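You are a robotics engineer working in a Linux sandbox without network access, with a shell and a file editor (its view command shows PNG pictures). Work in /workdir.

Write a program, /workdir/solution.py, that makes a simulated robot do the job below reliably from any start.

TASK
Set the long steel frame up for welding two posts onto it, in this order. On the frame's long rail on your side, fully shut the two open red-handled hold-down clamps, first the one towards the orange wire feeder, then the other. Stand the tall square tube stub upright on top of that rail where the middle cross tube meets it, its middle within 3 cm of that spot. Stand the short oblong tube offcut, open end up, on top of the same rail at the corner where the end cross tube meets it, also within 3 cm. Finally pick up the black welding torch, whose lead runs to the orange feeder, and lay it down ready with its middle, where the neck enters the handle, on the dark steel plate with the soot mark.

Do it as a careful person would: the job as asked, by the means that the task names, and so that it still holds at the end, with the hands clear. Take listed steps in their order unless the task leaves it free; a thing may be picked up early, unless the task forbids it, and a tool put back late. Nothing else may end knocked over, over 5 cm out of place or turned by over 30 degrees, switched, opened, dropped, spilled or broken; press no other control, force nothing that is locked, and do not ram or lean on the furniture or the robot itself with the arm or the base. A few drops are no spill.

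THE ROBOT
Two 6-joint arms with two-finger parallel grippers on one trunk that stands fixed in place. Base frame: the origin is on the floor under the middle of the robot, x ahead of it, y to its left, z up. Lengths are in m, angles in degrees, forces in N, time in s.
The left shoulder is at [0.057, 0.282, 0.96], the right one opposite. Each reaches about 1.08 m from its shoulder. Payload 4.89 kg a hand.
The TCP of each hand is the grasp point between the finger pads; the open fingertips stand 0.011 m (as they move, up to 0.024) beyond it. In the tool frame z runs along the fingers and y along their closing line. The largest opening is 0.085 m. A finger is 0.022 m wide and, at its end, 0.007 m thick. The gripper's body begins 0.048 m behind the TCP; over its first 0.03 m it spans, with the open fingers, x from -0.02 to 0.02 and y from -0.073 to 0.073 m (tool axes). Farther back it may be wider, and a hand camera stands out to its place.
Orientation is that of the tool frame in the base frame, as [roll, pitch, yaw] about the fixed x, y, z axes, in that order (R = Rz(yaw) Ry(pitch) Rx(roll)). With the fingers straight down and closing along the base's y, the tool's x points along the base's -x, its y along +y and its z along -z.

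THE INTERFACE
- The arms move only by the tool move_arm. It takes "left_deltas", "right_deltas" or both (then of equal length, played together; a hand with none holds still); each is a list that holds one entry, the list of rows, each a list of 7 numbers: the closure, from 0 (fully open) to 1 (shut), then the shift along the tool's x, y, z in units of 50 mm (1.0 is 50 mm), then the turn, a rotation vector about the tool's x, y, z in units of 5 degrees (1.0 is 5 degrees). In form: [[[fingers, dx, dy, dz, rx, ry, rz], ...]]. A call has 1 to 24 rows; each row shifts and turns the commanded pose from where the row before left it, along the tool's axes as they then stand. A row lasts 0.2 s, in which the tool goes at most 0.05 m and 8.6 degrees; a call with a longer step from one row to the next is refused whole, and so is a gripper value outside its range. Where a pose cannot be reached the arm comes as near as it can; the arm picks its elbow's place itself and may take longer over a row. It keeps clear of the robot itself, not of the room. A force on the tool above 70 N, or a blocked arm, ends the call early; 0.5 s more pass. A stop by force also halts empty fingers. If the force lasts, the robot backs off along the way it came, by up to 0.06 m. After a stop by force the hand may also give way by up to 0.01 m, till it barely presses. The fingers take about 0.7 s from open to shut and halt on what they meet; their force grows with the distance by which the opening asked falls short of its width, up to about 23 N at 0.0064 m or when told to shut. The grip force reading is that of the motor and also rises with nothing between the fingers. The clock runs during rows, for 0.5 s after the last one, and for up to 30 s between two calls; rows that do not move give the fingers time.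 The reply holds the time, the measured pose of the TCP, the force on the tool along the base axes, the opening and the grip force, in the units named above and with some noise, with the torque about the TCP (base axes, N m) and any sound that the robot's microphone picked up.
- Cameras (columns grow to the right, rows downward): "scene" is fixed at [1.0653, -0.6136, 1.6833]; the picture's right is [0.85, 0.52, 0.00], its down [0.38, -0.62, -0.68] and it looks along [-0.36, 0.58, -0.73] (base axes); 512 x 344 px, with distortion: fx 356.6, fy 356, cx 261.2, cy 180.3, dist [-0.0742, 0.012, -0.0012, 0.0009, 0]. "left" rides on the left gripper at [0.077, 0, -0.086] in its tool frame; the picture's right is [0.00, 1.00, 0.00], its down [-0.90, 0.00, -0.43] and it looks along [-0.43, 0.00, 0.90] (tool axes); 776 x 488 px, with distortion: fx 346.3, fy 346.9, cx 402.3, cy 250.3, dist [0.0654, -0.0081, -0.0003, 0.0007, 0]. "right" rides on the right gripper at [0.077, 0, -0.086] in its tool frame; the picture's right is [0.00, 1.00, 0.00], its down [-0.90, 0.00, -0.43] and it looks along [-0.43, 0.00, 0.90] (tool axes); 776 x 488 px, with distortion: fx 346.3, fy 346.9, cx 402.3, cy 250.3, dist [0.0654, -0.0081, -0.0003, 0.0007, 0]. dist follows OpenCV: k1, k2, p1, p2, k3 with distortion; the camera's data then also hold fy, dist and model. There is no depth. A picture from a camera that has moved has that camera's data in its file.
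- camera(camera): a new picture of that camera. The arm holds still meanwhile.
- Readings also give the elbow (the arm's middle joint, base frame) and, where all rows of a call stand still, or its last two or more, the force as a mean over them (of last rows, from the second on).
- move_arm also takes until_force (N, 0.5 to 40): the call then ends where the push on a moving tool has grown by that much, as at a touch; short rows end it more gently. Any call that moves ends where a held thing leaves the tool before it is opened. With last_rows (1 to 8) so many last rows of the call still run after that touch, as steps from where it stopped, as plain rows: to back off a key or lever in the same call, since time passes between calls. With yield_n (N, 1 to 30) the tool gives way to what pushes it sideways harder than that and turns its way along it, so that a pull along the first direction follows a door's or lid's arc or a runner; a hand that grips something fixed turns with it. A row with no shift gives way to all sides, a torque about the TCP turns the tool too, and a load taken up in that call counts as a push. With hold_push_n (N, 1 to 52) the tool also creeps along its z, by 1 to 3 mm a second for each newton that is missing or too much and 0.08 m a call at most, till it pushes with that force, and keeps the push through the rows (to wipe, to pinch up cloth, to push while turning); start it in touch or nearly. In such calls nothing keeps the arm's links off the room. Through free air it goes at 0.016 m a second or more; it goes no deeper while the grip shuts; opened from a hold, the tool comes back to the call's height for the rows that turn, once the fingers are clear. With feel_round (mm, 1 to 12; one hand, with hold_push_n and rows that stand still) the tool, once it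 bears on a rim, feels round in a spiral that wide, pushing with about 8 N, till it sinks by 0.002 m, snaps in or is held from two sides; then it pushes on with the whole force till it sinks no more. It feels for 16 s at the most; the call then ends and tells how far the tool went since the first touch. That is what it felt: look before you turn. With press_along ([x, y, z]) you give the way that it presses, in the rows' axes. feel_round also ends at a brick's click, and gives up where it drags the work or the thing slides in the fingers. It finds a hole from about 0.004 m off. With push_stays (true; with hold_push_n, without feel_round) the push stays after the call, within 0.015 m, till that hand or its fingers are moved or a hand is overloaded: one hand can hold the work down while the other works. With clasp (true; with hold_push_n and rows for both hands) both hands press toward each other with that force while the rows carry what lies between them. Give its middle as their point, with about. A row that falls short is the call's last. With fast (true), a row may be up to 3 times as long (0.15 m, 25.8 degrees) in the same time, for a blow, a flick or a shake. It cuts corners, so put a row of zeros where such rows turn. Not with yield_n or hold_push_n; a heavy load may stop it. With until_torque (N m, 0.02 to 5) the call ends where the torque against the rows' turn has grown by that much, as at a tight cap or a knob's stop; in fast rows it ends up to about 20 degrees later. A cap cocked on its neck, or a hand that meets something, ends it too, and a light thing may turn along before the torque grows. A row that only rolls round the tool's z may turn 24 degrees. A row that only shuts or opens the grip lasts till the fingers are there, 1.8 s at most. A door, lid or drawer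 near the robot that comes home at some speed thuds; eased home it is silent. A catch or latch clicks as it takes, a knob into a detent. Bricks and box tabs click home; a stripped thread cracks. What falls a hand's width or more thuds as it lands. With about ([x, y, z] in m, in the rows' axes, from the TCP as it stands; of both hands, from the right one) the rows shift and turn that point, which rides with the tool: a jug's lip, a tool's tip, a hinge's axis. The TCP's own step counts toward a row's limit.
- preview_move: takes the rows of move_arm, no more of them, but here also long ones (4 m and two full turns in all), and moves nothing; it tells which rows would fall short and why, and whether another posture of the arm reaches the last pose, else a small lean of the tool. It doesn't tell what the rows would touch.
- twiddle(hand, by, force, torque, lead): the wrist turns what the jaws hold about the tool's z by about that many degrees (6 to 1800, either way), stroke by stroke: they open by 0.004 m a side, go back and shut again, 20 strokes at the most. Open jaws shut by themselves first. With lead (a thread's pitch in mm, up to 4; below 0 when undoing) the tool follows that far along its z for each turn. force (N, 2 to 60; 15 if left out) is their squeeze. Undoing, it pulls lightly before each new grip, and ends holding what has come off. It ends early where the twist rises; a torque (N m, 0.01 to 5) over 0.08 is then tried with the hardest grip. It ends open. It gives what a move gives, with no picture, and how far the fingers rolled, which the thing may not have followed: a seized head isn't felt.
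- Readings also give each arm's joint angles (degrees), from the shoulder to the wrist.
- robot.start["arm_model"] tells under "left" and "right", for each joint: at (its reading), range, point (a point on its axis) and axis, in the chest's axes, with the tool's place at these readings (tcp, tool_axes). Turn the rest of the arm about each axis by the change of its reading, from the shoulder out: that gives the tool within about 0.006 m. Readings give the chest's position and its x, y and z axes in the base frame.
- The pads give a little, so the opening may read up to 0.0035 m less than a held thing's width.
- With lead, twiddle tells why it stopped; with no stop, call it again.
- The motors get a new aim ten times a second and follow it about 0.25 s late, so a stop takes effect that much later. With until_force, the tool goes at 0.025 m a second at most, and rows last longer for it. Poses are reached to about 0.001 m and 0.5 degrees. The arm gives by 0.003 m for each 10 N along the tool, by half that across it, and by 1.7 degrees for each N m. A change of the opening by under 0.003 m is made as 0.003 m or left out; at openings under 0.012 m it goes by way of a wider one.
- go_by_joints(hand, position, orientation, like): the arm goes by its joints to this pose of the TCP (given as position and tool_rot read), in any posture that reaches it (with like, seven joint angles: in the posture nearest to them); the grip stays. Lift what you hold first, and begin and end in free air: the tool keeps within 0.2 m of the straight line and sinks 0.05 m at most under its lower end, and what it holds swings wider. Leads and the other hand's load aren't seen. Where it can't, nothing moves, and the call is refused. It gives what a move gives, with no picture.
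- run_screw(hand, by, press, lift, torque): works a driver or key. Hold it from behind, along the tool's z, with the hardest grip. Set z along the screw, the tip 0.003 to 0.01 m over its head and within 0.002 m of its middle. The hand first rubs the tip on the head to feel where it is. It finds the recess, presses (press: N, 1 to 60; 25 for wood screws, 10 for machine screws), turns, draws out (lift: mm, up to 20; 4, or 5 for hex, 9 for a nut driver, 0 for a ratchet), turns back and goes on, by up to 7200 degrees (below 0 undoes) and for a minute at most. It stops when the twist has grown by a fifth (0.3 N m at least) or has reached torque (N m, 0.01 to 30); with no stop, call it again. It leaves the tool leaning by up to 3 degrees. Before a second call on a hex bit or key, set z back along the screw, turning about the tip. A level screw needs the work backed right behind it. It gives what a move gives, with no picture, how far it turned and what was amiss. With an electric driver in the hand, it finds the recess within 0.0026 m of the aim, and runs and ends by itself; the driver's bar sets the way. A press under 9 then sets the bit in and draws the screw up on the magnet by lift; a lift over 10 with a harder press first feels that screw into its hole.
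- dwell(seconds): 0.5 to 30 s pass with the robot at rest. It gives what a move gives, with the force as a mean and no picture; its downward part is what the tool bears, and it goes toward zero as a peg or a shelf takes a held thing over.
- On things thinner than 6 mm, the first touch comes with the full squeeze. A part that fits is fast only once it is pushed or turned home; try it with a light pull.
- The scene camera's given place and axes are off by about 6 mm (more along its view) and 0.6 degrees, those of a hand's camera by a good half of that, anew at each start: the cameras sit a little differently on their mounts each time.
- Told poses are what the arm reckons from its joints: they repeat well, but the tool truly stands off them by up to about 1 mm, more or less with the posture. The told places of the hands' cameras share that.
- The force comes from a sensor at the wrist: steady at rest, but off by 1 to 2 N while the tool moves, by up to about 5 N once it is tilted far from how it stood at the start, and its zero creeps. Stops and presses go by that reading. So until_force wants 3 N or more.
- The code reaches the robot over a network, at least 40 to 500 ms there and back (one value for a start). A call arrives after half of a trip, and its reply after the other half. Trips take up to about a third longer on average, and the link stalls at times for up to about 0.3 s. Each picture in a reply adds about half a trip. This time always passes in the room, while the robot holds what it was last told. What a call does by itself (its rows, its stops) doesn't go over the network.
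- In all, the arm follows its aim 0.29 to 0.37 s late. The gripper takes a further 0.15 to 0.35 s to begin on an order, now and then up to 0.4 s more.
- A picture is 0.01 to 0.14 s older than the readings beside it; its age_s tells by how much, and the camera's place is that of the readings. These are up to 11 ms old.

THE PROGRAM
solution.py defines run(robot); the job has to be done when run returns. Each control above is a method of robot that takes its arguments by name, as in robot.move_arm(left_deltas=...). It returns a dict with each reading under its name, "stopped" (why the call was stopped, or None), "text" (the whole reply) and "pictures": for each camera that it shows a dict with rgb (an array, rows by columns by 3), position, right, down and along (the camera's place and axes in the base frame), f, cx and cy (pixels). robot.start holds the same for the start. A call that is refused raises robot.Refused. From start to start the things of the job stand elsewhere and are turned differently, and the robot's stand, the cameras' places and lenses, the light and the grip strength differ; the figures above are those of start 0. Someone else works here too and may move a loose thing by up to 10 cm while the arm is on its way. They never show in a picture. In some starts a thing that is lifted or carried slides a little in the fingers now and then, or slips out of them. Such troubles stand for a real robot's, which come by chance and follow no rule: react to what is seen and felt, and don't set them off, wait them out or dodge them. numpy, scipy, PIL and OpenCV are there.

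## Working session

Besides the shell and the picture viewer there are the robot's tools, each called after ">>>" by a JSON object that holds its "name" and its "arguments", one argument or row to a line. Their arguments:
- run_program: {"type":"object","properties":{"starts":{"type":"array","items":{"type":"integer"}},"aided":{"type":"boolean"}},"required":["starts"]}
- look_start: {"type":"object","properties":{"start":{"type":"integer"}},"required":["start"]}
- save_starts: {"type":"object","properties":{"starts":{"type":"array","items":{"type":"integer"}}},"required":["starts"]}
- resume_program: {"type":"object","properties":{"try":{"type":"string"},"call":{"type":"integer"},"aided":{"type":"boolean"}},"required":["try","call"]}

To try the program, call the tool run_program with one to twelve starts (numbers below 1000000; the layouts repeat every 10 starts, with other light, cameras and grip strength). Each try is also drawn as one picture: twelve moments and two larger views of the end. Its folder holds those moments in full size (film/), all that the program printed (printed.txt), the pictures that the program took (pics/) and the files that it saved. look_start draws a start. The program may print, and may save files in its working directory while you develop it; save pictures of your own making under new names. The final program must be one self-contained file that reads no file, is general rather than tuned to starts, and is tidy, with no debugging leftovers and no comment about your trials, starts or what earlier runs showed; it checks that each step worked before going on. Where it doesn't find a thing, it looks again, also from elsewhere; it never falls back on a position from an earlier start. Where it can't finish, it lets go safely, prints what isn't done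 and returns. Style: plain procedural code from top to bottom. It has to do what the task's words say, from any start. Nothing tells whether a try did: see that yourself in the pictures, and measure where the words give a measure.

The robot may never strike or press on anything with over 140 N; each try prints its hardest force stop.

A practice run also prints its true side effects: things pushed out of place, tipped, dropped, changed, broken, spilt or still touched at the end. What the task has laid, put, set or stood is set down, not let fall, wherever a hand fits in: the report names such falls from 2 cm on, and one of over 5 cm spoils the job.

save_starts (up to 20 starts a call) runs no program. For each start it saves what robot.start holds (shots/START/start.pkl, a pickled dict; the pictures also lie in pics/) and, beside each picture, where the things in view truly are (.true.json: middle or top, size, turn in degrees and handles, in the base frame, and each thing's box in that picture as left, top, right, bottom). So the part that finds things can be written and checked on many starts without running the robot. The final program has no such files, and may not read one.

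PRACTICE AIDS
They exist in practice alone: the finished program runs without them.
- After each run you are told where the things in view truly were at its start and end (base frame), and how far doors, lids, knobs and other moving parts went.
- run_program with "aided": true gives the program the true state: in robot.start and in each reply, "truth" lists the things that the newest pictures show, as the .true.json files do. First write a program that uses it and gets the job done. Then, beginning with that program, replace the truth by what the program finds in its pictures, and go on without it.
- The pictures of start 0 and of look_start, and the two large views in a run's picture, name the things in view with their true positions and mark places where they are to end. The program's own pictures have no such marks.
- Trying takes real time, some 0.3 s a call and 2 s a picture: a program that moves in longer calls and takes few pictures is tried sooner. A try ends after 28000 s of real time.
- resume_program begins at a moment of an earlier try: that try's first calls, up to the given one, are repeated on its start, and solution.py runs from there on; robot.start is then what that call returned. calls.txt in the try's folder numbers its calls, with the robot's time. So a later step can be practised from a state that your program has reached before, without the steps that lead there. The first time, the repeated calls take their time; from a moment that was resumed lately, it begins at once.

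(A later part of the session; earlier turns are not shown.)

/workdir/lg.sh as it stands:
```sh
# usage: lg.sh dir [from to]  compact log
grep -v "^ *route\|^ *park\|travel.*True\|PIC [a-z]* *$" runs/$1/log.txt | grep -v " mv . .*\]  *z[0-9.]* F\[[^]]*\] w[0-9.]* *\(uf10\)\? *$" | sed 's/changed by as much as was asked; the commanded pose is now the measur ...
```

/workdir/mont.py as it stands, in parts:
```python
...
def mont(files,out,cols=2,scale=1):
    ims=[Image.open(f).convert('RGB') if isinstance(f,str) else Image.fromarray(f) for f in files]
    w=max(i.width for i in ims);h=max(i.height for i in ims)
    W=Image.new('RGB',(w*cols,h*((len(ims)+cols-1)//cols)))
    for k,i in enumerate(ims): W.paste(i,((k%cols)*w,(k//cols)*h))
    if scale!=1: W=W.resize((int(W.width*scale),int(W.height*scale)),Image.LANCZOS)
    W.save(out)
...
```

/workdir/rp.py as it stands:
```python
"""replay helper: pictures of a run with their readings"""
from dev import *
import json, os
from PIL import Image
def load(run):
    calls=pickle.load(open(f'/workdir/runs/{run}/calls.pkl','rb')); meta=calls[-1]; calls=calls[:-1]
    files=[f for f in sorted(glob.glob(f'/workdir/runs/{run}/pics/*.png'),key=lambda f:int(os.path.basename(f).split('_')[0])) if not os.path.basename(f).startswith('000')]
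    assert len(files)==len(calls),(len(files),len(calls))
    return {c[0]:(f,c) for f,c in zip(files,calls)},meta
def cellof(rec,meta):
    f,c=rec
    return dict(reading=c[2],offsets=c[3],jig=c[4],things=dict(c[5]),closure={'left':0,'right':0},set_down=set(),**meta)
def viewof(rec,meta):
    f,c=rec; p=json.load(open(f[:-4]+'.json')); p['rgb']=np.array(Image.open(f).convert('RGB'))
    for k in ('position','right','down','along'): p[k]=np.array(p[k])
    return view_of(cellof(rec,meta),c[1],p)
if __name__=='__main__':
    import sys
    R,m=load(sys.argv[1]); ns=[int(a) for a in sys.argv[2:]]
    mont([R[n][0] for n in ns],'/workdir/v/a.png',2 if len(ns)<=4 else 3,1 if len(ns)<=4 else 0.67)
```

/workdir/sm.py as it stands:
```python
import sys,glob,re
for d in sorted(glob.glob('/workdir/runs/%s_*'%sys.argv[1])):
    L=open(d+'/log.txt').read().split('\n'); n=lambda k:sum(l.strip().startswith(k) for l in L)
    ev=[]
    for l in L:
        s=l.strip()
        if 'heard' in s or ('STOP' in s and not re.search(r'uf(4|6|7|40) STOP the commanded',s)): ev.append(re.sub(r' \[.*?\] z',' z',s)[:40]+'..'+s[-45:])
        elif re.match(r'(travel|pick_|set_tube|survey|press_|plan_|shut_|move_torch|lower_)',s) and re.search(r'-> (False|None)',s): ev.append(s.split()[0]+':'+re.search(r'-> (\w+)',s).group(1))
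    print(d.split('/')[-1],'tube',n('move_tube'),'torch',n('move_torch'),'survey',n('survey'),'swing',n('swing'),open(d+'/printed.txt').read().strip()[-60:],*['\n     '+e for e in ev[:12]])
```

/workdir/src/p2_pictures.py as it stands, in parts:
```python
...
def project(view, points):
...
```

>>> {"name": "run_program", "arguments": {
  "starts": [31,33,34,36,38,39,40,41,42,43],
  "aided": true
}}

```text
start 31: the program ran to its end; ended at 448 s after 176 calls; force stops 1, the hardest at 70 N; side effects: stub tipped; picture: runs/011_start31/film.png
truly, at the start (base frame, m): plain rail near clamp middle [0.807, 0.197, 0.984], turned to 62.0 degrees (shut 0.0, open 62.0); plain rail far clamp middle [0.811, -0.284, 0.984], turned to 62.0 degrees (shut 0.0, open 62.0); square tube stub middle [0.617, -0.602, 0.8], turned 18.0 degrees; part-welded steel frame middle [0.999, -0.256, 0.91], turned 180.0 degrees; tube offcut middle [0.742, -0.128, 0.777], turned 165.0 degrees; black welding torch middle [0.707, 0.364, 0.773], turned 44.0 degrees; wide test plate middle [0.74, 0.019, 0.762], turned -60.0 degrees; plain rail far clamp bar middle [0.84, -0.284, 0.996], turned to 90.0 degrees (shut 0.0, open 90.0); plain rail near clamp bar middle [0.837, 0.197, 0.996], turned to 90.0 degrees (shut 0.0, open 90.0); used gas nozzle middle [0.74, 0.179, 0.774], turned 44.0 degrees
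truly, at the end (base frame, m): plain rail near clamp middle [0.787, 0.197, 0.962], turned to -0.0 degrees (shut 0.0, open 62.0); plain rail far clamp middle [0.791, -0.284, 0.962], turned to -0.0 degrees (shut 0.0, open 62.0); square tube stub middle [0.895, -0.046, 0.98], turned 0.0 degrees; part-welded steel frame middle [0.999, -0.256, 0.91], turned 180.0 degrees; tube offcut middle [0.897, 0.471, 0.957], turned 180.0 degrees; black welding torch middle [0.773, 0.044, 0.772], turned 46.0 degrees; wide test plate middle [0.74, 0.019, 0.762], turned -60.0 degrees; orange wire feeder volts dial middle [0.368, 0.742, 0.94], turned to -0.0 degrees (shut -50.0, open 55.0)
truly, parts that move: plain rail near clamp turns from 0 (shut) to 62 (open) degrees: 62 at the start, -0 to 62 on the way, -0 at the end; plain rail far clamp turns from 0 (shut) to 62 (open) degrees: 62 at the start, -0 to 62 on the way, -0 at the end; plain rail far clamp bar turns from 0 (shut) to 90 (open) degrees: 90 at the start, 0 to 90 on the way, 0 at the end; plain rail near clamp bar turns from 0 (shut) to 90 (open) degrees: 90 at the start, 0 to 90 on the way, 0 at the end; cross tube clamp bar turns from 0 (shut) to 90 (open) degrees: 0 at the start, 0 to 0 on the way, 0 at the end; cross tube clamp turns from 0 (shut) to 62 (open) degrees: -0 at the start, -0 to -0 on the way, -0 at the end; end tube clamp turns from 0 (shut) to 62 (open) degrees: -0 at the start, -0 to -0 on the way, -0 at the end; end tube clamp bar turns from 0 (shut) to 90 (open) degrees: 0 at the start, 0 to 0 on the way, 0 at the end
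All steps are done.

start 33: the program ran to its end; ended at 390 s after 148 calls; force stops 2, the hardest at 70 N; side effects: none; picture: runs/011_start33/film.png
truly, at the start (base frame, m): plain rail near clamp middle [0.857, 0.197, 0.984], turned to 62.0 degrees (shut 0.0, open 62.0); plain rail far clamp middle [0.861, -0.284, 0.984], turned to 62.0 degrees (shut 0.0, open 62.0); square tube stub middle [0.753, -0.175, 0.8], turned 19.0 degrees; part-welded steel frame middle [1.049, -0.256, 0.91], turned 180.0 degrees; tube offcut middle [0.727, -0.239, 0.777], turned 87.0 degrees; black welding torch middle [0.757, 0.364, 0.773], turned 44.0 degrees; wide test plate middle [0.75, -0.038, 0.762], turned -66.0 degrees; plain rail near clamp bar middle [0.887, 0.197, 0.996], turned to 90.0 degrees (shut 0.0, open 90.0); plain rail far clamp bar middle [0.89, -0.284, 0.996], turned to 90.0 degrees (shut 0.0, open 90.0); black welding torch trigger middle [0.738, 0.436, 0.775], slid to -0.0 (shut 0.0, open 0.004)
truly, at the end (base frame, m): plain rail near clamp middle [0.837, 0.197, 0.962], turned to -0.0 degrees (shut 0.0, open 62.0); plain rail far clamp middle [0.841, -0.284, 0.962], turned to -0.0 degrees (shut 0.0, open 62.0); square tube stub middle [0.946, -0.051, 0.98], turned 89.0 degrees; part-welded steel frame middle [1.049, -0.256, 0.91], turned 180.0 degrees; tube offcut middle [0.946, 0.466, 0.957], turned 90.0 degrees; black welding torch middle [0.783, -0.019, 0.772], turned 47.0 degrees; wide test plate middle [0.75, -0.038, 0.762], turned -66.0 degrees; orange wire feeder volts dial middle [0.418, 0.742, 0.94], turned to -0.0 degrees (shut -50.0, open 55.0); orange wire feeder trigger mode switch middle [0.418, 0.74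, 0.872], turned to -35.0 degrees (shut -35.0, open 35.0)
truly, parts that move: plain rail near clamp turns from 0 (shut) to 62 (open) degrees: 62 at the start, -0 to 62 on the way, -0 at the end; plain rail far clamp turns from 0 (shut) to 62 (open) degrees: 62 at the start, -0 to 62 on the way, -0 at the end; plain rail near clamp bar turns from 0 (shut) to 90 (open) degrees: 90 at the start, 0 to 90 on the way, 0 at the end; plain rail far clamp bar turns from 0 (shut) to 90 (open) degrees: 90 at the start, 0 to 90 on the way, 0 at the end; black welding torch trigger slides from 0 (shut) to 4 (open) mm: -0 at the start, -0 to -0 on the way, -0 at the end; cross tube clamp bar turns from 0 (shut) to 90 (open) degrees: 0 at the start, 0 to 0 on the way, 0 at the end; end tube clamp turns from 0 (shut) to 62 (open) degrees: -0 at the start, -0 to -0 on the way, -0 at the end; orange wire feeder volts dial turns from -50 (shut) to 55 (open) degrees: -0 at the start, -0 to -0 on the way, -0 at the end
All steps are done.

start 34: the program ran to its end; ended at 403 s after 149 calls; force stops 0; side effects: none; picture: runs/011_start34/film.png
truly, at the start (base frame, m): plain rail near clamp middle [0.857, 0.197, 0.984], turned to 62.0 degrees (shut 0.0, open 62.0); plain rail far clamp middle [0.861, -0.284, 0.984], turned to 62.0 degrees (shut 0.0, open 62.0); square tube stub middle [0.792, -0.466, 0.8], turned -62.0 degrees; part-welded steel frame middle [1.049, -0.256, 0.91], turned 180.0 degrees; tube offcut middle [0.758, -0.151, 0.777], turned -58.0 degrees; black welding torch middle [0.757, 0.364, 0.773], turned 44.0 degrees; wide test plate middle [0.784, 0.002, 0.762], turned 177.0 degrees; plain rail far clamp bar middle [0.89, -0.284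, 0.996], turned to 90.0 degrees (shut 0.0, open 90.0); plain rail near clamp bar middle [0.887, 0.197, 0.996], turned to 90.0 degrees (shut 0.0, open 90.0)
truly, at the end (base frame, m): plain rail near clamp middle [0.837, 0.197, 0.962], turned to -0.0 degrees (shut 0.0, open 62.0); plain rail far clamp middle [0.841, -0.284, 0.962], turned to -0.0 degrees (shut 0.0, open 62.0); square tube stub middle [0.947, -0.048, 0.98], turned -90.0 degrees; part-welded steel frame middle [1.049, -0.256, 0.91], turned 180.0 degrees; tube offcut middle [0.947, 0.469, 0.957], turned -91.0 degrees; black welding torch middle [0.816, 0.026, 0.772], turned 47.0 degrees; wide test plate middle [0.784, 0.002, 0.762], turned 177.0 degrees; orange wire feeder volts dial middle [0.418, 0.742, 0.94], turned to -0.0 degrees (shut -50.0, open 55.0); orange wire feeder trigger mode switch middle [0.418, 0.74, 0.872], turned to -35.0 degrees (shut -35.0, open 35.0)
truly, parts that move: plain rail near clamp turns from 0 (shut) to 62 (open) degrees: 62 at the start, -0 to 62 on the way, -0 at the end; plain rail far clamp turns from 0 (shut) to 62 (open) degrees: 62 at the start, -0 to 62 on the way, -0 at the end; plain rail far clamp bar turns from 0 (shut) to 90 (open) degrees: 90 at the start, 0 to 90 on the way, 0 at the end; plain rail near clamp bar turns from 0 (shut) to 90 (open) degrees: 90 at the start, 0 to 90 on the way, 0 at the end; cross tube clamp bar turns from 0 (shut) to 90 (open) degrees: 0 at the start, 0 to 0 on the way, 0 at the end; end tube clamp turns from 0 (shut) to 62 (open) degrees: -0 at the start, -0 to -0 on the way, -0 at the end; orange wire feeder volts dial turns from -50 (shut) to 55 (open) degrees: -0 at the start, -0 to -0 on the way, -0 at the end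; orange wire feeder trigger mode switch turns from -35 (shut) to 35 (open) degrees: -35 at the start, -35 to -35 on the way, -35 at the end
All steps are done.

start 36: the program ran to its end; ended at 360 s after 148 calls; force stops 0; side effects: none; picture: runs/011_start36/film.png
truly, at the start (base frame, m): plain rail near clamp middle [0.807, 0.197, 0.984], turned to 62.0 degrees (shut 0.0, open 62.0); plain rail far clamp middle [0.811, -0.284, 0.984], turned to 62.0 degrees (shut 0.0, open 62.0); square tube stub middle [0.616, -0.447, 0.8], turned 148.0 degrees; part-welded steel frame middle [0.999, -0.256, 0.91], turned 180.0 degrees; tube offcut middle [0.737, -0.152, 0.777], turned -99.0 degrees; black welding torch middle [0.707, 0.364, 0.773], turned 44.0 degrees; wide test plate middle [0.745, -0.032, 0.762], turned -115.0 degrees; plain rail far clamp bar middle [0.84, -0.284, 0.996], turned to 90.0 degrees (shut 0.0, open 90.0); plain rail near clamp bar middle [0.837, 0.197, 0.996], turned to 90.0 degrees (shut 0.0, open 90.0)
truly, at the end (base frame, m): plain rail near clamp middle [0.787, 0.197, 0.962], turned to -0.0 degrees (shut 0.0, open 62.0); plain rail far clamp middle [0.791, -0.284, 0.962], turned to -0.0 degrees (shut 0.0, open 62.0); square tube stub middle [0.896, -0.046, 0.98], turned 180.0 degrees; part-welded steel frame middle [0.999, -0.256, 0.91], turned 180.0 degrees; tube offcut middle [0.896, 0.47, 0.957], turned -91.0 degrees; black welding torch middle [0.779, -0.008, 0.772], turned 47.0 degrees; wide test plate middle [0.745, -0.032, 0.762], turned -115.0 degrees; orange wire feeder volts dial middle [0.368, 0.742, 0.94], turned to -0.0 degrees (shut -50.0, open 55.0)
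truly, parts that move: plain rail near clamp turns from 0 (shut) to 62 (open) degrees: 62 at the start, -0 to 62 on the way, -0 at the end; plain rail far clamp turns from 0 (shut) to 62 (open) degrees: 62 at the start, -0 to 62 on the way, -0 at the end; plain rail far clamp bar turns from 0 (shut) to 90 (open) degrees: 90 at the start, 0 to 90 on the way, 0 at the end; plain rail near clamp bar turns from 0 (shut) to 90 (open) degrees: 90 at the start, 0 to 90 on the way, 0 at the end; cross tube clamp bar turns from 0 (shut) to 90 (open) degrees: 0 at the start, 0 to 0 on the way, 0 at the end; cross tube clamp turns from 0 (shut) to 62 (open) degrees: -0 at the start, -0 to -0 on the way, -0 at the end; end tube clamp turns from 0 (shut) to 62 (open) degrees: -0 at the start, -0 to -0 on the way, -0 at the end; end tube clamp bar turns from 0 (shut) to 90 (open) degrees: 0 at the start, 0 to 0 on the way, 0 at the end
All steps are done.

start 38: the program ran to its end; ended at 369 s after 148 calls; force stops 0; side effects: none; picture: runs/011_start38/film.png
truly, at the start (base frame, m): plain rail near clamp middle [0.907, 0.197, 0.984], turned to 62.0 degrees (shut 0.0, open 62.0); plain rail far clamp middle [0.911, -0.284, 0.984], turned to 62.0 degrees (shut 0.0, open 62.0); square tube stub middle [0.823, -0.361, 0.8], turned 97.0 degrees; part-welded steel frame middle [1.099, -0.255, 0.91], turned -180.0 degrees; tube offcut middle [0.834, -0.148, 0.777], turned 117.0 degrees; black welding torch middle [0.807, 0.364, 0.773], turned 44.0 degrees; wide test plate middle [0.825, 0.077, 0.762], turned 0.0 degrees; plain rail near clamp bar middle [0.937, 0.197, 0.996], turned to 90.0 degrees (shut 0.0, open 90.0)
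truly, at the end (base frame, m): plain rail near clamp middle [0.887, 0.197, 0.962], turned to -0.0 degrees (shut 0.0, open 62.0); plain rail far clamp middle [0.891, -0.284, 0.962], turned to -0.0 degrees (shut 0.0, open 62.0); square tube stub middle [0.993, -0.048, 0.98], turned 89.0 degrees; part-welded steel frame middle [1.099, -0.256, 0.91], turned -180.0 degrees; tube offcut middle [0.999, 0.469, 0.957], turned 179.0 degrees; black welding torch middle [0.857, 0.103, 0.772], turned 47.0 degrees; wide test plate middle [0.825, 0.077, 0.762], turned 0.0 degrees; orange wire feeder volts dial middle [0.467, 0.742, 0.94], turned to -0.0 degrees (shut -50.0, open 55.0); orange wire feeder trigger mode switch middle [0.467, 0.74, 0.872], turned to -35.0 degrees (shut -35.0, open 35.0)
truly, parts that move: plain rail near clamp turns from 0 (shut) to 62 (open) degrees: 62 at the start, -0 to 62 on the way, -0 at the end; plain rail far clamp turns from 0 (shut) to 62 (open) degrees: 62 at the start, -0 to 62 on the way, -0 at the end; plain rail near clamp bar turns from 0 (shut) to 90 (open) degrees: 90 at the start, 0 to 90 on the way, 0 at the end; plain rail far clamp bar turns from 0 (shut) to 90 (open) degrees: 90 at the start, 0 to 90 on the way, 0 at the end; orange wire feeder volts dial turns from -50 (shut) to 55 (open) degrees: -0 at the start, -0 to -0 on the way, -0 at the end; orange wire feeder trigger mode switch turns from -35 (shut) to 35 (open) degrees: -35 at the start, -35 to -35 on the way, -35 at the end; end tube clamp turns from 0 (shut) to 62 (open) degrees: -0 at the start, -0 to -0 on the way, -0 at the end; end tube clamp bar turns from 0 (shut) to 90 (open) degrees: 0 at the start, 0 to 0 on the way, 0 at the end
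All steps are done.

start 39: the program ran to its end; ended at 416 s after 145 calls; force stops 1, the hardest at 70 N; side effects: stub tipped; picture: runs/011_start39/film.png
truly, at the start (base frame, m): plain rail near clamp middle [0.857, 0.197, 0.984], turned to 62.0 degrees (shut 0.0, open 62.0); plain rail far clamp middle [0.861, -0.284, 0.984], turned to 62.0 degrees (shut 0.0, open 62.0); square tube stub middle [0.786, -0.339, 0.8], turned -63.0 degrees; part-welded steel frame middle [1.049, -0.256, 0.91], turned 180.0 degrees; tube offcut middle [0.81, -0.13, 0.777], turned 131.0 degrees; black welding torch middle [0.757, 0.364, 0.773], turned 44.0 degrees; wide test plate middle [0.689, -0.002, 0.762], turned -85.0 degrees; plain rail far clamp bar middle [0.89, -0.284, 0.996], turned to 90.0 degrees (shut 0.0, open 90.0)
truly, at the end (base frame, m): plain rail near clamp middle [0.837, 0.197, 0.962], turned to -0.0 degrees (shut 0.0, open 62.0); plain rail far clamp middle [0.841, -0.284, 0.962], turned to -0.0 degrees (shut 0.0, open 62.0); square tube stub middle [0.725, -0.062, 0.779], turned 13.0 degrees; part-welded steel frame middle [1.049, -0.256, 0.91], turned 180.0 degrees; tube offcut middle [0.81, -0.13, 0.777], turned 131.0 degrees; black welding torch middle [0.757, 0.364, 0.773], turned 44.0 degrees; wide test plate middle [0.689, -0.002, 0.762], turned -85.0 degrees; orange wire feeder volts dial middle [0.418, 0.742, 0.94], turned to -0.0 degrees (shut -50.0, open 55.0); orange wire feeder trigger mode switch middle [0.418, 0.74, 0.872], turned to -35.0 degrees (shut -35.0, open 35.0)
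truly, parts that move: plain rail near clamp turns from 0 (shut) to 62 (open) degrees: 62 at the start, -0 to 62 on the way, -0 at the end; plain rail far clamp turns from 0 (shut) to 62 (open) degrees: 62 at the start, -0 to 62 on the way, -0 at the end; plain rail far clamp bar turns from 0 (shut) to 90 (open) degrees: 90 at the start, 0 to 90 on the way, 0 at the end; plain rail near clamp bar turns from 0 (shut) to 90 (open) degrees: 90 at the start, 0 to 90 on the way, 0 at the end; cross tube clamp bar turns from 0 (shut) to 90 (open) degrees: 0 at the start, 0 to 0 on the way, 0 at the end; end tube clamp turns from 0 (shut) to 62 (open) degrees: -0 at the start, -0 to -0 on the way, -0 at the end; orange wire feeder volts dial turns from -50 (shut) to 55 (open) degrees: -0 at the start, -0 to -0 on the way, -0 at the end; orange wire feeder trigger mode switch turns from -35 (shut) to 35 (open) degrees: -35 at the start, -35 to -35 on the way, -35 at the end
Not done: stand the stub; stand the offcut; lay the torch

start 40: the program ran to its end; ended at 356 s after 147 calls; force stops 1, the hardest at 70 N; side effects: none; picture: runs/011_start40/film.png
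truly, at the start (base frame, m): plain rail near clamp middle [0.807, 0.197, 0.984], turned to 62.0 degrees (shut 0.0, open 62.0); plain rail far clamp middle [0.811, -0.284, 0.984], turned to 62.0 degrees (shut 0.0, open 62.0); square tube stub middle [0.653, -0.445, 0.8], turned 85.0 degrees; part-welded steel frame middle [0.999, -0.256, 0.91], turned 180.0 degrees; tube offcut middle [0.656, -0.139, 0.777], turned -135.0 degrees; black welding torch middle [0.707, 0.364, 0.773], turned 44.0 degrees; wide test plate middle [0.716, 0.01, 0.762], turned -115.0 degrees; plain rail far clamp bar middle [0.84, -0.284, 0.996], turned to 90.0 degrees (shut 0.0, open 90.0)
truly, at the end (base frame, m): plain rail near clamp middle [0.787, 0.197, 0.962], turned to -0.0 degrees (shut 0.0, open 62.0); plain rail far clamp middle [0.791, -0.284, 0.962], turned to -0.0 degrees (shut 0.0, open 62.0); square tube stub middle [0.895, -0.047, 0.98], turned 90.0 degrees; part-welded steel frame middle [0.999, -0.256, 0.91], turned 180.0 degrees; tube offcut middle [0.897, 0.47, 0.957], turned -90.0 degrees; black welding torch middle [0.75, 0.035, 0.772], turned 47.0 degrees; wide test plate middle [0.716, 0.01, 0.762], turned -115.0 degrees; orange wire feeder volts dial middle [0.368, 0.742, 0.94], turned to -0.0 degrees (shut -50.0, open 55.0)
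truly, parts that move: plain rail near clamp turns from 0 (shut) to 62 (open) degrees: 62 at the start, -0 to 62 on the way, -0 at the end; plain rail far clamp turns from 0 (shut) to 62 (open) degrees: 62 at the start, -0 to 62 on the way, -0 at the end; plain rail far clamp bar turns from 0 (shut) to 90 (open) degrees: 90 at the start, 0 to 90 on the way, 0 at the end; plain rail near clamp bar turns from 0 (shut) to 90 (open) degrees: 90 at the start, 0 to 90 on the way, 0 at the end; cross tube clamp bar turns from 0 (shut) to 90 (open) degrees: 0 at the start, 0 to 0 on the way, 0 at the end; cross tube clamp turns from 0 (shut) to 62 (open) degrees: -0 at the start, -0 to -0 on the way, -0 at the end; end tube clamp turns from 0 (shut) to 62 (open) degrees: -0 at the start, -0 to -0 on the way, -0 at the end; end tube clamp bar turns from 0 (shut) to 90 (open) degrees: 0 at the start, 0 to 0 on the way, 0 at the end
All steps are done.

start 41: the program ran to its end; ended at 352 s after 146 calls; force stops 1, the hardest at 70 N; side effects: none; picture: runs/011_start41/film.png
truly, at the start (base frame, m): plain rail near clamp middle [0.807, 0.197, 0.984], turned to 62.0 degrees (shut 0.0, open 62.0); plain rail far clamp middle [0.811, -0.284, 0.984], turned to 62.0 degrees (shut 0.0, open 62.0); square tube stub middle [0.617, -0.602, 0.8], turned 18.0 degrees; part-welded steel frame middle [0.999, -0.256, 0.91], turned 180.0 degrees; tube offcut middle [0.742, -0.128, 0.777], turned 165.0 degrees; black welding torch middle [0.707, 0.364, 0.773], turned 44.0 degrees; wide test plate middle [0.74, 0.019, 0.762], turned -60.0 degrees; plain rail near clamp bar middle [0.837, 0.197, 0.996], turned to 90.0 degrees (shut 0.0, open 90.0); plain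 rail far clamp bar middle [0.84, -0.284, 0.996], turned to 90.0 degrees (shut 0.0, open 90.0); used gas nozzle middle [0.74, 0.179, 0.774], turned 44.0 degrees
truly, at the end (base frame, m): plain rail near clamp middle [0.787, 0.197, 0.962], turned to -0.0 degrees (shut 0.0, open 62.0); plain rail far clamp middle [0.791, -0.284, 0.962], turned to -0.0 degrees (shut 0.0, open 62.0); square tube stub middle [0.896, -0.05, 0.98], turned 91.0 degrees; part-welded steel frame middle [0.999, -0.256, 0.91], turned 180.0 degrees; tube offcut middle [0.896, 0.468, 0.957], turned -180.0 degrees; black welding torch middle [0.773, 0.041, 0.772], turned 47.0 degrees; wide test plate middle [0.74, 0.019, 0.762], turned -60.0 degrees; orange wire feeder volts dial middle [0.368, 0.742, 0.94], turned to -0.0 degrees (shut -50.0, open 55.0)
truly, parts that move: plain rail near clamp turns from 0 (shut) to 62 (open) degrees: 62 at the start, -0 to 62 on the way, -0 at the end; plain rail far clamp turns from 0 (shut) to 62 (open) degrees: 62 at the start, -0 to 62 on the way, -0 at the end; plain rail near clamp bar turns from 0 (shut) to 90 (open) degrees: 90 at the start, 0 to 90 on the way, 0 at the end; plain rail far clamp bar turns from 0 (shut) to 90 (open) degrees: 90 at the start, 0 to 90 on the way, 0 at the end; cross tube clamp bar turns from 0 (shut) to 90 (open) degrees: 0 at the start, 0 to 0 on the way, 0 at the end; cross tube clamp turns from 0 (shut) to 62 (open) degrees: -0 at the start, -0 to -0 on the way, -0 at the end; end tube clamp turns from 0 (shut) to 62 (open) degrees: -0 at the start, -0 to -0 on the way, -0 at the end; end tube clamp bar turns from 0 (shut) to 90 (open) degrees: 0 at the start, 0 to 0 on the way, 0 at the end
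All steps are done.

start 42: the program ran to its end; ended at 358 s after 154 calls; force stops 0; side effects: none; picture: runs/011_start42/film.png
truly, at the start (base frame, m): plain rail near clamp middle [0.907, 0.147, 0.984], turned to 62.0 degrees (shut 0.0, open 62.0); plain rail far clamp middle [0.911, -0.334, 0.984], turned to 62.0 degrees (shut 0.0, open 62.0); square tube stub middle [0.838, -0.648, 0.8], turned -131.0 degrees; part-welded steel frame middle [1.099, -0.306, 0.91], turned 180.0 degrees; tube offcut middle [0.822, -0.241, 0.777], turned 71.0 degrees; black welding torch middle [0.807, 0.314, 0.773], turned 44.0 degrees; wide test plate middle [0.776, -0.017, 0.762], turned 161.0 degrees; plain rail near clamp bar middle [0.937, 0.147, 0.996], turned to 90.0 degrees (shut 0.0, open 90.0)
truly, at the end (base frame, m): plain rail near clamp middle [0.887, 0.147, 0.962], turned to -0.0 degrees (shut 0.0, open 62.0); plain rail far clamp middle [0.891, -0.334, 0.962], turned to -0.0 degrees (shut 0.0, open 62.0); square tube stub middle [0.995, -0.1, 0.98], turned -91.0 degrees; part-welded steel frame middle [1.099, -0.306, 0.91], turned 180.0 degrees; tube offcut middle [0.985, 0.414, 0.957], turned 90.0 degrees; black welding torch middle [0.807, 0.004, 0.772], turned 45.0 degrees; wide test plate middle [0.776, -0.017, 0.762], turned 161.0 degrees; orange wire feeder volts dial middle [0.468, 0.692, 0.94], turned to -0.0 degrees (shut -50.0, open 55.0); orange wire feeder wire speed dial middle [0.468, 0.787, 0.94], turned to -0.0 degrees (shut -50.0, open 55.0); orange wire feeder trigger mode switch middle [0.468, 0.69, 0.872], turned to -35.0 degrees (shut -35.0, open 35.0)
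truly, parts that move: plain rail near clamp turns from 0 (shut) to 62 (open) degrees: 62 at the start, -0 to 62 on the way, -0 at the end; plain rail far clamp turns from 0 (shut) to 62 (open) degrees: 62 at the start, -0 to 62 on the way, -0 at the end; plain rail near clamp bar turns from 0 (shut) to 90 (open) degrees: 90 at the start, 0 to 90 on the way, 0 at the end; black welding torch trigger slides from 0 (shut) to 4 (open) mm: -0 at the start, -0 to -0 on the way, -0 at the end; orange wire feeder volts dial turns from -50 (shut) to 55 (open) degrees: -0 at the start, -0 to -0 on the way, -0 at the end; orange wire feeder wire speed dial turns from -50 (shut) to 55 (open) degrees: -0 at the start, -0 to -0 on the way, -0 at the end; orange wire feeder trigger mode switch turns from -35 (shut) to 35 (open) degrees: -35 at the start, -35 to -35 on the way, -35 at the end; plain rail far clamp bar turns from 0 (shut) to 90 (open) degrees: 90 at the start, 0 to 90 on the way, 0 at the end
All steps are done.

start 43: the program ran to its end; ended at 386 s after 149 calls; force stops 1, the hardest at 70 N; side effects: none; picture: runs/011_start43/film.png
truly, at the start (base frame, m): plain rail near clamp middle [0.857, 0.197, 0.984], turned to 62.0 degrees (shut 0.0, open 62.0); plain rail far clamp middle [0.861, -0.284, 0.984], turned to 62.0 degrees (shut 0.0, open 62.0); square tube stub middle [0.753, -0.175, 0.8], turned 19.0 degrees; part-welded steel frame middle [1.049, -0.255, 0.91], turned -180.0 degrees; tube offcut middle [0.727, -0.239, 0.777], turned 87.0 degrees; black welding torch middle [0.757, 0.364, 0.773], turned 44.0 degrees; wide test plate middle [0.75, -0.038, 0.762], turned -66.0 degrees; orange wire feeder volts dial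 middle [0.417, 0.742, 0.94], turned to -0.0 degrees (shut -50.0, open 55.0); orange wire feeder wire speed dial middle [0.417, 0.838, 0.94], turned to -0.0 degrees (shut -50.0, open 55.0); orange wire feeder trigger mode switch middle [0.417, 0.74, 0.872], turned to -35.0 degrees (shut -35.0, open 35.0); orange wire feeder inch key middle [0.412, 0.803, 0.875], slid to -0.0 (shut 0.0, open 0.004); plain rail far clamp bar middle [0.891, -0.284, 0.996], turned to 90.0 degrees (shut 0.0, open 90.0); orange wire feeder gas test key middle [0.412, 0.851, 0.875], slid to -0.0 (shut 0.0, open 0.004); new gas nozzle middle [0.5, 0.665, 0.8], turned -180.0 degrees
truly, at the end (base frame, m): plain rail near clamp middle [0.837, 0.197, 0.962], turned to -0.0 degrees (shut 0.0, open 62.0); plain rail far clamp middle [0.841, -0.284, 0.962], turned to -0.0 degrees (shut 0.0, open 62.0); square tube stub middle [0.945, -0.049, 0.98], turned 91.0 degrees; part-welded steel frame middle [1.049, -0.256, 0.91], turned -180.0 degrees; tube offcut middle [0.947, 0.467, 0.957], turned 90.0 degrees; black welding torch middle [0.781, -0.015, 0.772], turned 46.0 degrees; wide test plate middle [0.75, -0.038, 0.762], turned -66.0 degrees; orange wire feeder volts dial middle [0.417, 0.742, 0.94], turned to -0.0 degrees (shut -50.0, open 55.0); orange wire feeder trigger mode switch middle [0.417, 0.74, 0.872], turned to -35.0 degrees (shut -35.0, open 35.0)
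truly, parts that move: plain rail near clamp turns from 0 (shut) to 62 (open) degrees: 62 at the start, -0 to 62 on the way, -0 at the end; plain rail far clamp turns from 0 (shut) to 62 (open) degrees: 62 at the start, -0 to 62 on the way, -0 at the end; orange wire feeder volts dial turns from -50 (shut) to 55 (open) degrees: -0 at the start, -0 to -0 on the way, -0 at the end; orange wire feeder wire speed dial turns from -50 (shut) to 55 (open) degrees: -0 at the start, -0 to -0 on the way, -0 at the end; orange wire feeder trigger mode switch turns from -35 (shut) to 35 (open) degrees: -35 at the start, -35 to -35 on the way, -35 at the end; orange wire feeder inch key slides from 0 (shut) to 4 (open) mm: -0 at the start, -0 to -0 on the way, -0 at the end; plain rail far clamp bar turns from 0 (shut) to 90 (open) degrees: 90 at the start, 0 to 90 on the way, 0 at the end; orange wire feeder gas test key slides from 0 (shut) to 4 (open) mm: -0 at the start, -0 to -0 on the way, -0 at the end
All steps are done.
```

```bash
cd /workdir && python sm.py 011
```

```text
011_start31 tube 3 torch 1 survey 4 swing 2 All steps are done. 
     #23 mv l t52 z0.9924 F[-1.0, -0.7, 4.0] ..); the commanded pose is now the measured one 
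     set_tube_down:False 
     travel:False 
     #79 mv r t178 z0.8602 F[1.0, 0.8, 0.7] w..l; the commanded pose is now the measured one 
     set_tube_down:False
011_start33 tube 2 torch 1 survey 3 swing 2 All steps are done. 
     #23 mv l t57 z0.9919 F[-1.5, 0.4, 5.0] w..); the commanded pose is now the measured one 
     #45 mv r t105 z0.9926 F[-0.4, -0.6, 2.3]..); the commanded pose is now the measured one
011_start34 tube 2 torch 1 survey 3 swing 2 All steps are done.
011_start36 tube 2 torch 1 survey 3 swing 2 All steps are done.
011_start38 tube 2 torch 1 survey 3 swing 2 All steps are done.
011_start39 tube 3 torch 0 survey 3 swing 2 Not done: stand the stub; stand the offcut; lay the torch 
     #23 mv l t56 z0.9927 F[0.1, -1.3, 3.2] w..); the commanded pose is now the measured one 
     set_tube_down:False 
     travel:False 
     #80 mv r t194 z0.8614 F[2.1, -1.9, -0.9]..l; the commanded pose is now the measured one 
     set_tube_down:False 
     #107 mv r t274 z0.8413 F[0.6, 0.9, -0.3]..l; the commanded pose is now the measured one 
     set_tube_down:False 
     set_tube_down:False 
     plan_tube:None
011_start40 tube 2 torch 1 survey 3 swing 2 All steps are done. 
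     #23 mv l t54 z0.9925 F[-1.1, -0.4, 3.2] ..); the commanded pose is now the measured one
011_start41 tube 2 torch 1 survey 3 swing 2 All steps are done. 
     #23 mv l t52 z0.9927 F[-2.9, 0.8, 4.7] w..); the commanded pose is now the measured one
011_start42 tube 2 torch 1 survey 3 swing 2 All steps are done.
011_start43 tube 2 torch 1 survey 3 swing 2 All steps are done. 
     #23 mv l t58 z0.9929 F[-1.8, -0.7, 3.2] ..); the commanded pose is now the measured one
```

```bash
cd /workdir && sh lg.sh 011_start31 | grep -v "search\|grip_seen" | sed -n '/stand_tube stub/,/stand_tube offcut/p' | cut -c1-190; echo; sh lg.sh 011_start39 | grep -v "search\|grip_seen" | sed -n '/stand_tube stub/,$p' | cut -c1-190; grep "STOP" runs/011_start31/log.txt | sed -n 2p; sed -n 20,26p runs/011_start31/calls.txt
```

```text
 stand_tube stub -> True 45s
  plan_tube stub -> (right [.616 -.600 .798 287 0] [-.009 0 -.016 0 -36] .070)
  move_tube -> None 6s
   pick_tube stub right [.616 -.600 .798 287 0] [-.009 0 -.016 0 -36] .070 -> [.616 -.603 .800 291 0] 2s
    #71 PIC right stub[.617, -.602, .8]/18.0/0 in hand [-.008 0 -.106 -73 36]
    #73 PIC right stub[.617, -.602, .8]/18.0/0 in hand [-.009 0 -.059 -70 36]
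    #75 PIC right stub[.617, -.602, .8]/18.0/0 in hand [-.009 .001 -.015 -72 36]
   seen_in_hand right [-.009 0 -.016 0 -36] -> [-.009 0 -.017 0 -38]
    #78 PIC right stub[.616, -.603, .845]/18.0/0 in hand [-.009 0 -.015 -72 36]
   set_tube_down stub right [-.009 0 -.017 0 -38] -> False 2s
    travel right [.892 -.046 1.032 -.242 38] (stub) -> False
     #79 mv r t178 [.677 -.301 .860] z.8602 F[1.0, .8, .7] w.0000  STOP ): the held thing left the tool;  
    seen_in_hand right [-.009 0 -.017 0 -38] -> [-.009 0 -.017 0 -38]
     #80 PIC right stub[.709, -.367, .775]/44.0/90 in hand [-.002 -.037 -.106 -33 37]
   set_tube_down stub right [-.009 0 -.017 0 -38] (([.616 -.603 .800 291 0] 0)) -> False
  survey (stub) -> True 24s{torch:[.671 .317 .759 -87 0] plate:[.742 .021 .760 120 0 .075 .045 .002] offcut:[.744 -.126 .776 165 0 .015 .030 .018] stub:[.710 -.365 .773 43 90]}
  plan_tube stub -> (right [.710 -.365 .773 223 -90] [.000 0 -.018 0 -70] .070)
  move_tube -> None 12s
   pick_tube stub right [.710 -.365 .773 223 -90] [.000 0 -.018 0 -70] .070 -> [.707 -.366 .774 224 -90] 3s
    #101 PIC right stub[.709, -.367, .775]/44.0/90 in hand [.002 .002 -.106 -136 -20]
    #103 PIC right stub[.709, -.367, .775]/44.0/90 in hand [-.000 .001 -.062 -136 -20]
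    #105 PIC right stub[.709, -.367, .775]/44.0/90 in hand [-.002 .002 -.016 -136 -20]
   seen_in_hand right [.000 0 -.018 0 -70] -> [-.001 0 -.019 0 -68] 3s
    #108 PIC right stub[.708, -.366, .82]/31.0/90 in hand [-.002 .001 -.016 -136 -20]
   set_tube_down stub right [-.001 0 -.019 0 -68] -> True 6s
    seen_in_hand right [-.001 0 -.019 0 -68] -> [-.001 0 -.018 0 -70]
     #111 PIC right stub[.893, -.047, 1.014]/.0/178 in hand [-.000 -.001 -.017 .036 68]
    #112 mv r t275 [.879 -.045 .986] z.9863 F[1.5, 2.1, 1.8] w.0300 uf4 STOP  
    seen_in_hand right [-.001 0 -.018 0 -70] -> [-.001 0 -.018 0 -68]
     #113 PIC right stub[.895, -.046, .98]/.0/180 in hand [-.001 -.001 -.017 -.406 70]
   #116 PIC right stub[.895, -.046, .98]/.0/180 in hand [-.000 -.001 -.097 -.313 70]
 stand_tube offcut -> True 18s
 stand_tube stub -> True
 stand_tube offcut -> True

 stand_tube stub -> False 152s
  plan_tube stub -> (right [.787 -.340 .801 27 0] [-.009 0 -.016 0 -36] .070) 2s
  move_tube -> None 6s
   pick_tube stub right [.787 -.340 .801 27 0] [-.009 0 -.016 0 -36] .070 -> [.787 -.340 .800 25 0]
    #72 PIC right stub[.786, -.339, .8]/-63.0/0 in hand [-.007 -.001 -.106 27 36]
    #74 PIC right stub[.786, -.339, .8]/-63.0/0 in hand [-.009 .002 -.061 28 36]
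    #76 PIC right stub[.786, -.339, .8]/-63.0/0 in hand [-.009 0 -.015 29 36]
   seen_in_hand right [-.009 0 -.016 0 -36] -> [-.007 0 -.018 0 -40]
    #79 PIC right stub[.786, -.339, .845]/-62.0/0 in hand [-.009 0 -.015 29 36]
   set_tube_down stub right [-.007 0 -.018 0 -40] -> False 2s
    travel right [.940 -.045 1.034 -.281 40] (stub) -> False
     #80 mv r t194 [.725 -.045 .861] z.8614 F[2.1, -1.9, -.9] w.0000  STOP ): the held thing left the tool;  
    seen_in_hand right [-.007 0 -.018 0 -40] -> [-.007 0 -.018 0 -40]
     #81 PIC right stub[.722, -.054, .779]/23.0/90 in hand [-.056 -.009 -.061 -.294 40] offcut[.81, -.13, .777]/131.0/0 in hand [.011 -.085 -.120 -.294 40]
   set_tube_down stub right [-.007 0 -.018 0 -40] (([.787 -.340 .800 25 0] 0)) -> False
  survey (stub) -> True 26s{torch:[.723 .317 .759 -88 0] plate:[.690 .001 .763 93 0 .075 .045 .002] offcut:[.807 -.132 .778 132 0 .015 .030 .018] stub:[.724 -.054 .776 98 90]}
  plan_tube stub -> (right [.724 -.054 .776 98 -90] [.000 0 -.018 0 -70] .070)
  move_tube -> None 3s
   pick_tube stub right [.724 -.054 .776 98 -90] [.000 0 -.018 0 -70] .070 -> [.723 -.055 .778 101 -90]
    #101 PIC right stub[.722, -.054, .779]/23.0/90 in hand [-.002 0 -.106 98 -20]
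    #103 PIC right stub[.722, -.054, .779]/23.0/90 in hand [.001 .001 -.063 100 -20] offcut[.81, -.13, .777]/131.0/0 in hand [-.083 -.072 -.096 100 -20]
    #105 PIC right stub[.722, -.054, .779]/23.0/90 in hand [.001 .002 -.018 101 -20] offcut[.81, -.13, .777]/131.0/0 in hand [-.084 -.070 -.051 101 -20]
    #107 mv r t274 [.722 -.048 .841] z.8413 F[.6, .9, -.3] w.0000  STOP ): the held thing left the tool;  
   seen_in_hand right [.000 0 -.018 0 -70] -> [.000 0 -.018 0 -70]
    #108 PIC right stub[.721, -.059, .779]/23.0/90 in hand [.011 .003 -.062 101 -20] offcut[.81, -.13, .777]/131.0/0 in hand [-.070 -.071 -.093 101 -20]
   set_tube_down stub right [.000 0 -.018 0 -70] -> False
   set_tube_down stub right [.000 0 -.018 0 -70] (([.723 -.055 .778 101 -90] 0)) -> False
  survey (stub) -> True 34s{torch:[.723 .317 .760 -88 0] stub:[.721 -.059 .776 81 90] offcut:[.807 -.132 .778 132 0 .015 .030 .018]}
  plan_tube stub -> (right [.721 -.059 .776 81 -90] [.000 0 -.018 0 -70] .070)
  move_tube -> None 11s
   pick_tube stub right [.721 -.059 .776 81 -90] [.000 0 -.018 0 -70] .070 -> [.721 -.060 .777 83 -90] 3s
    #128 PIC right stub[.721, -.059, .779]/23.0/90 in hand [-.001 -.001 -.105 81 -20] offcut[.81, -.13, .777]/131.0/0 in hand [-.053 -.101 -.126 81 -20]
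    #130 PIC right stub[.721, -.059, .779]/23.0/90 in hand [-.000 .001 -.056 83 -20] offcut[.81, -.13, .777]/131.0/0 in hand [-.056 -.096 -.079 83 -20]
    #132 PIC right stub[.721, -.059, .779]/23.0/90 in hand [.002 0 -.017 84 -20] offcut[.81, -.13, .777]/131.0/0 in hand [-.055 -.096 -.040 84 -20]
   seen_in_hand right [.000 0 -.018 0 -70] -> [.005 0 -.022 0 -60]
    #135 PIC right stub[.721, -.059, .824]/18.0/90 in hand [.002 0 -.017 84 -20] offcut[.81, -.13, .777]/131.0/0 in hand [-.039 -.096 -.083 84 -20]
   set_tube_down stub right [.005 0 -.022 0 -60] (([.721 -.060 .777 83 -90] 0)) -> True 5s
    seen_in_hand right [.005 0 -.022 0 -60] -> [.005 .001 -.022 0 -58] 2s
     #137 PIC right stub[.721, -.061, .818]/86.0/100 in hand [.001 0 -.018 83 -30] offcut[.81, -.13, .777]/131.0/0 in hand [-.029 -.097 -.082 83 -30]
    #138 mv r t370 [.723 -.053 .802] z.8022 F[.7, 1.3, -.1] w.0300 uf4 STOP  
    seen_in_hand right [.005 .001 -.022 0 -58] -> [.004 0 -.021 0 -61] 3s
     #139 PIC right stub[.722, -.061, .786]/81.0/101 in hand [.002 0 -.018 83 -31] offcut[.81, -.13, .777]/131.0/0 in hand [-.043 -.096 -.056 83 -31]
   #142 PIC right stub[.725, -.062, .779]/13.0/90 in hand [.005 -.004 -.105 83 -31]
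  plan_tube stub -> None 68s
   #23 mv l t52 [0.764 0.196 0.992] z0.9924 F[-1.0, -0.7, 4.0] w0.0000 uf40 STOP adings are from after the stop); the commanded pose is now the measured one 
20 42.6 s move_arm
21 44.2 s move_arm
22 46.9 s move_arm
23 51.8 s move_arm
24 53.4 s move_arm
25 56.4 s move_arm
26 57.7 s move_arm
```

```bash
cd /workdir && cat > t_ends.py <<'E'
from rp import *
import sys
def crop(R,m,n,name='stub',half=None,out=380):
    v=viewof(R[n],m); t=[t for t in R[n][1][6] if t['name'].endswith(name)][0]
    c=project(v,np.array(t['centre'])); h=half or int(0.052*346/np.linalg.norm(v['eye']-t['centre']))
    im=cv2.copyMakeBorder(v['rgb'],300,300,300,300,0); x,y=int(c[0])+300,int(c[1])+300
    im=im[y-h:y+h,x-h:x+h]; im=(255*(im/255.)**0.7).astype(np.uint8)
    im=cv2.resize(im,(out,out),interpolation=cv2.INTER_CUBIC); cv2.putText(im,'%d t%s'%(n,t['tilt']),(4,16),0,.6,(0,255,0),1); return im
if __name__=='__main__':
    R,m=load('011_start31'); print(sorted(R))
    ims=[crop(R,m,n) for n in (71,73,75,86,101,103,108,116)]
    R,m=load('011_start39')
    ims+=[crop(R,m,n) for n in (72,74,81,101)]
    mont(ims,'v/a.png',4)
E
python t_ends.py
```

```text
[3, 5, 8, 10, 14, 30, 31, 36, 52, 53, 56, 58, 60, 63, 65, 67, 71, 73, 75, 78, 80, 85, 87, 89, 92, 94, 96, 101, 103, 105, 108, 111, 113, 116, 120, 122, 124, 127, 130, 132, 135, 138, 140, 142, 145, 147, 149, 152, 154, 156, 164, 166, 168, 171, 173, 175]Traceback (most recent call last):
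  File "/workdir/t_ends.py", line 11, in <module>
    ims=[crop(R,m,n) for n in (71,73,75,86,101,103,108,116)]
         ~~~~^^^^^^^
  File "/workdir/t_ends.py", line 4, in crop
    v=viewof(R[n],m); t=[t for t in R[n][1][6] if t['name'].endswith(name)][0]
             ~^^^
KeyError: 86
```

View /workdir/v/a.png

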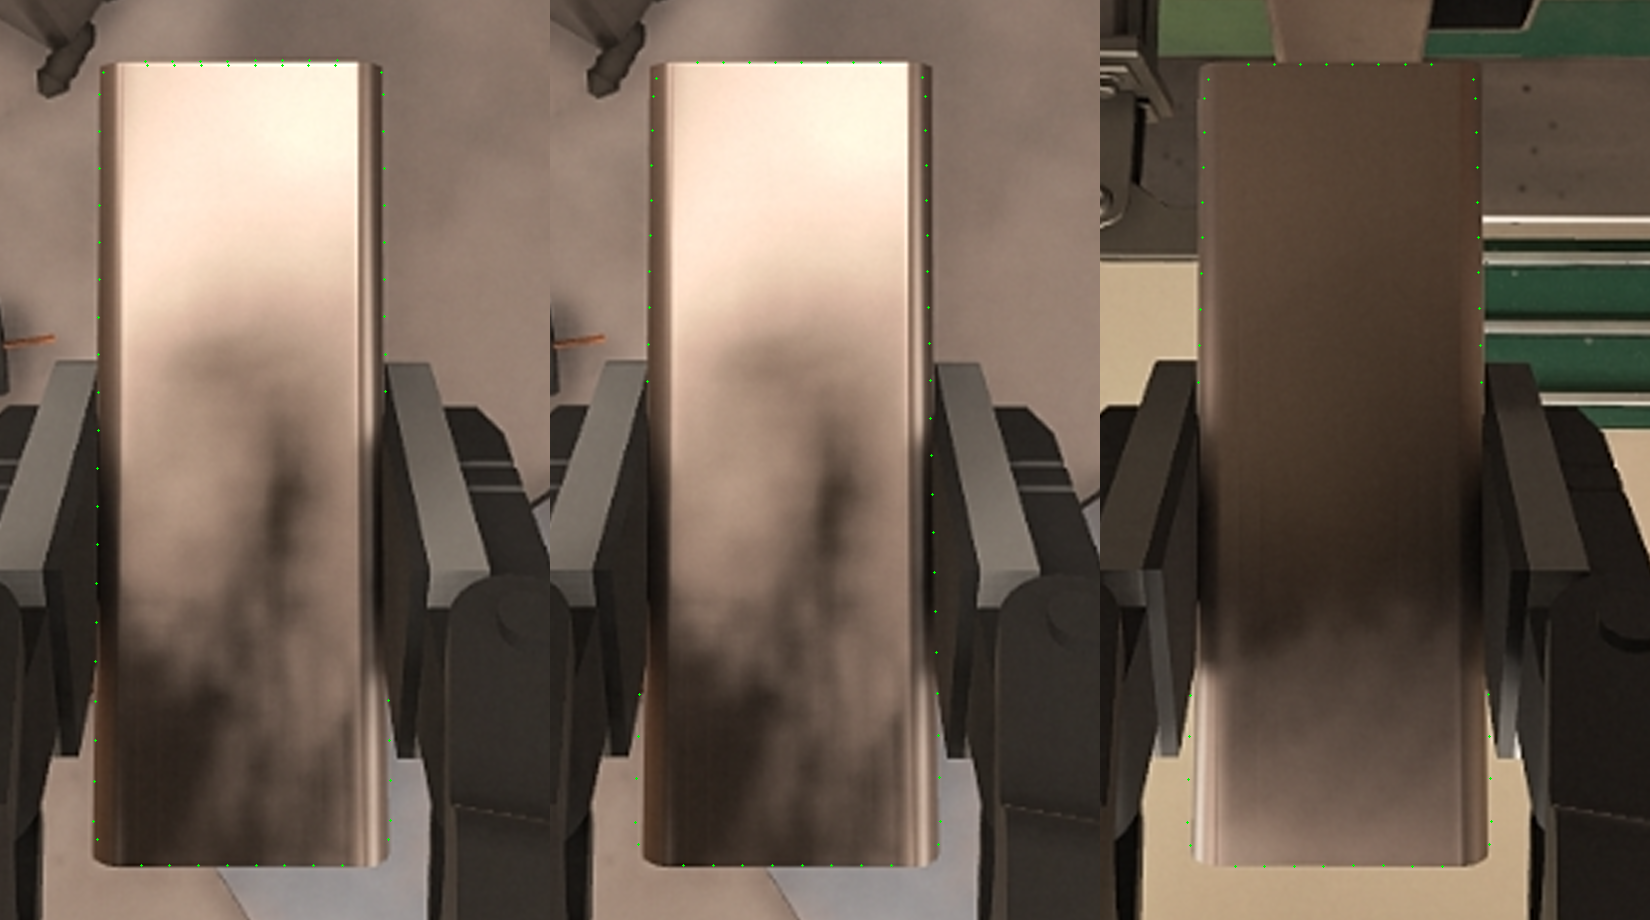

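```bash
cd /workdir && sed -i 's/(71,73,75,86,101/(71,73,75,87,101/' t_ends.py && python t_ends.py >/dev/null && echo ok
```

```text
ok
```

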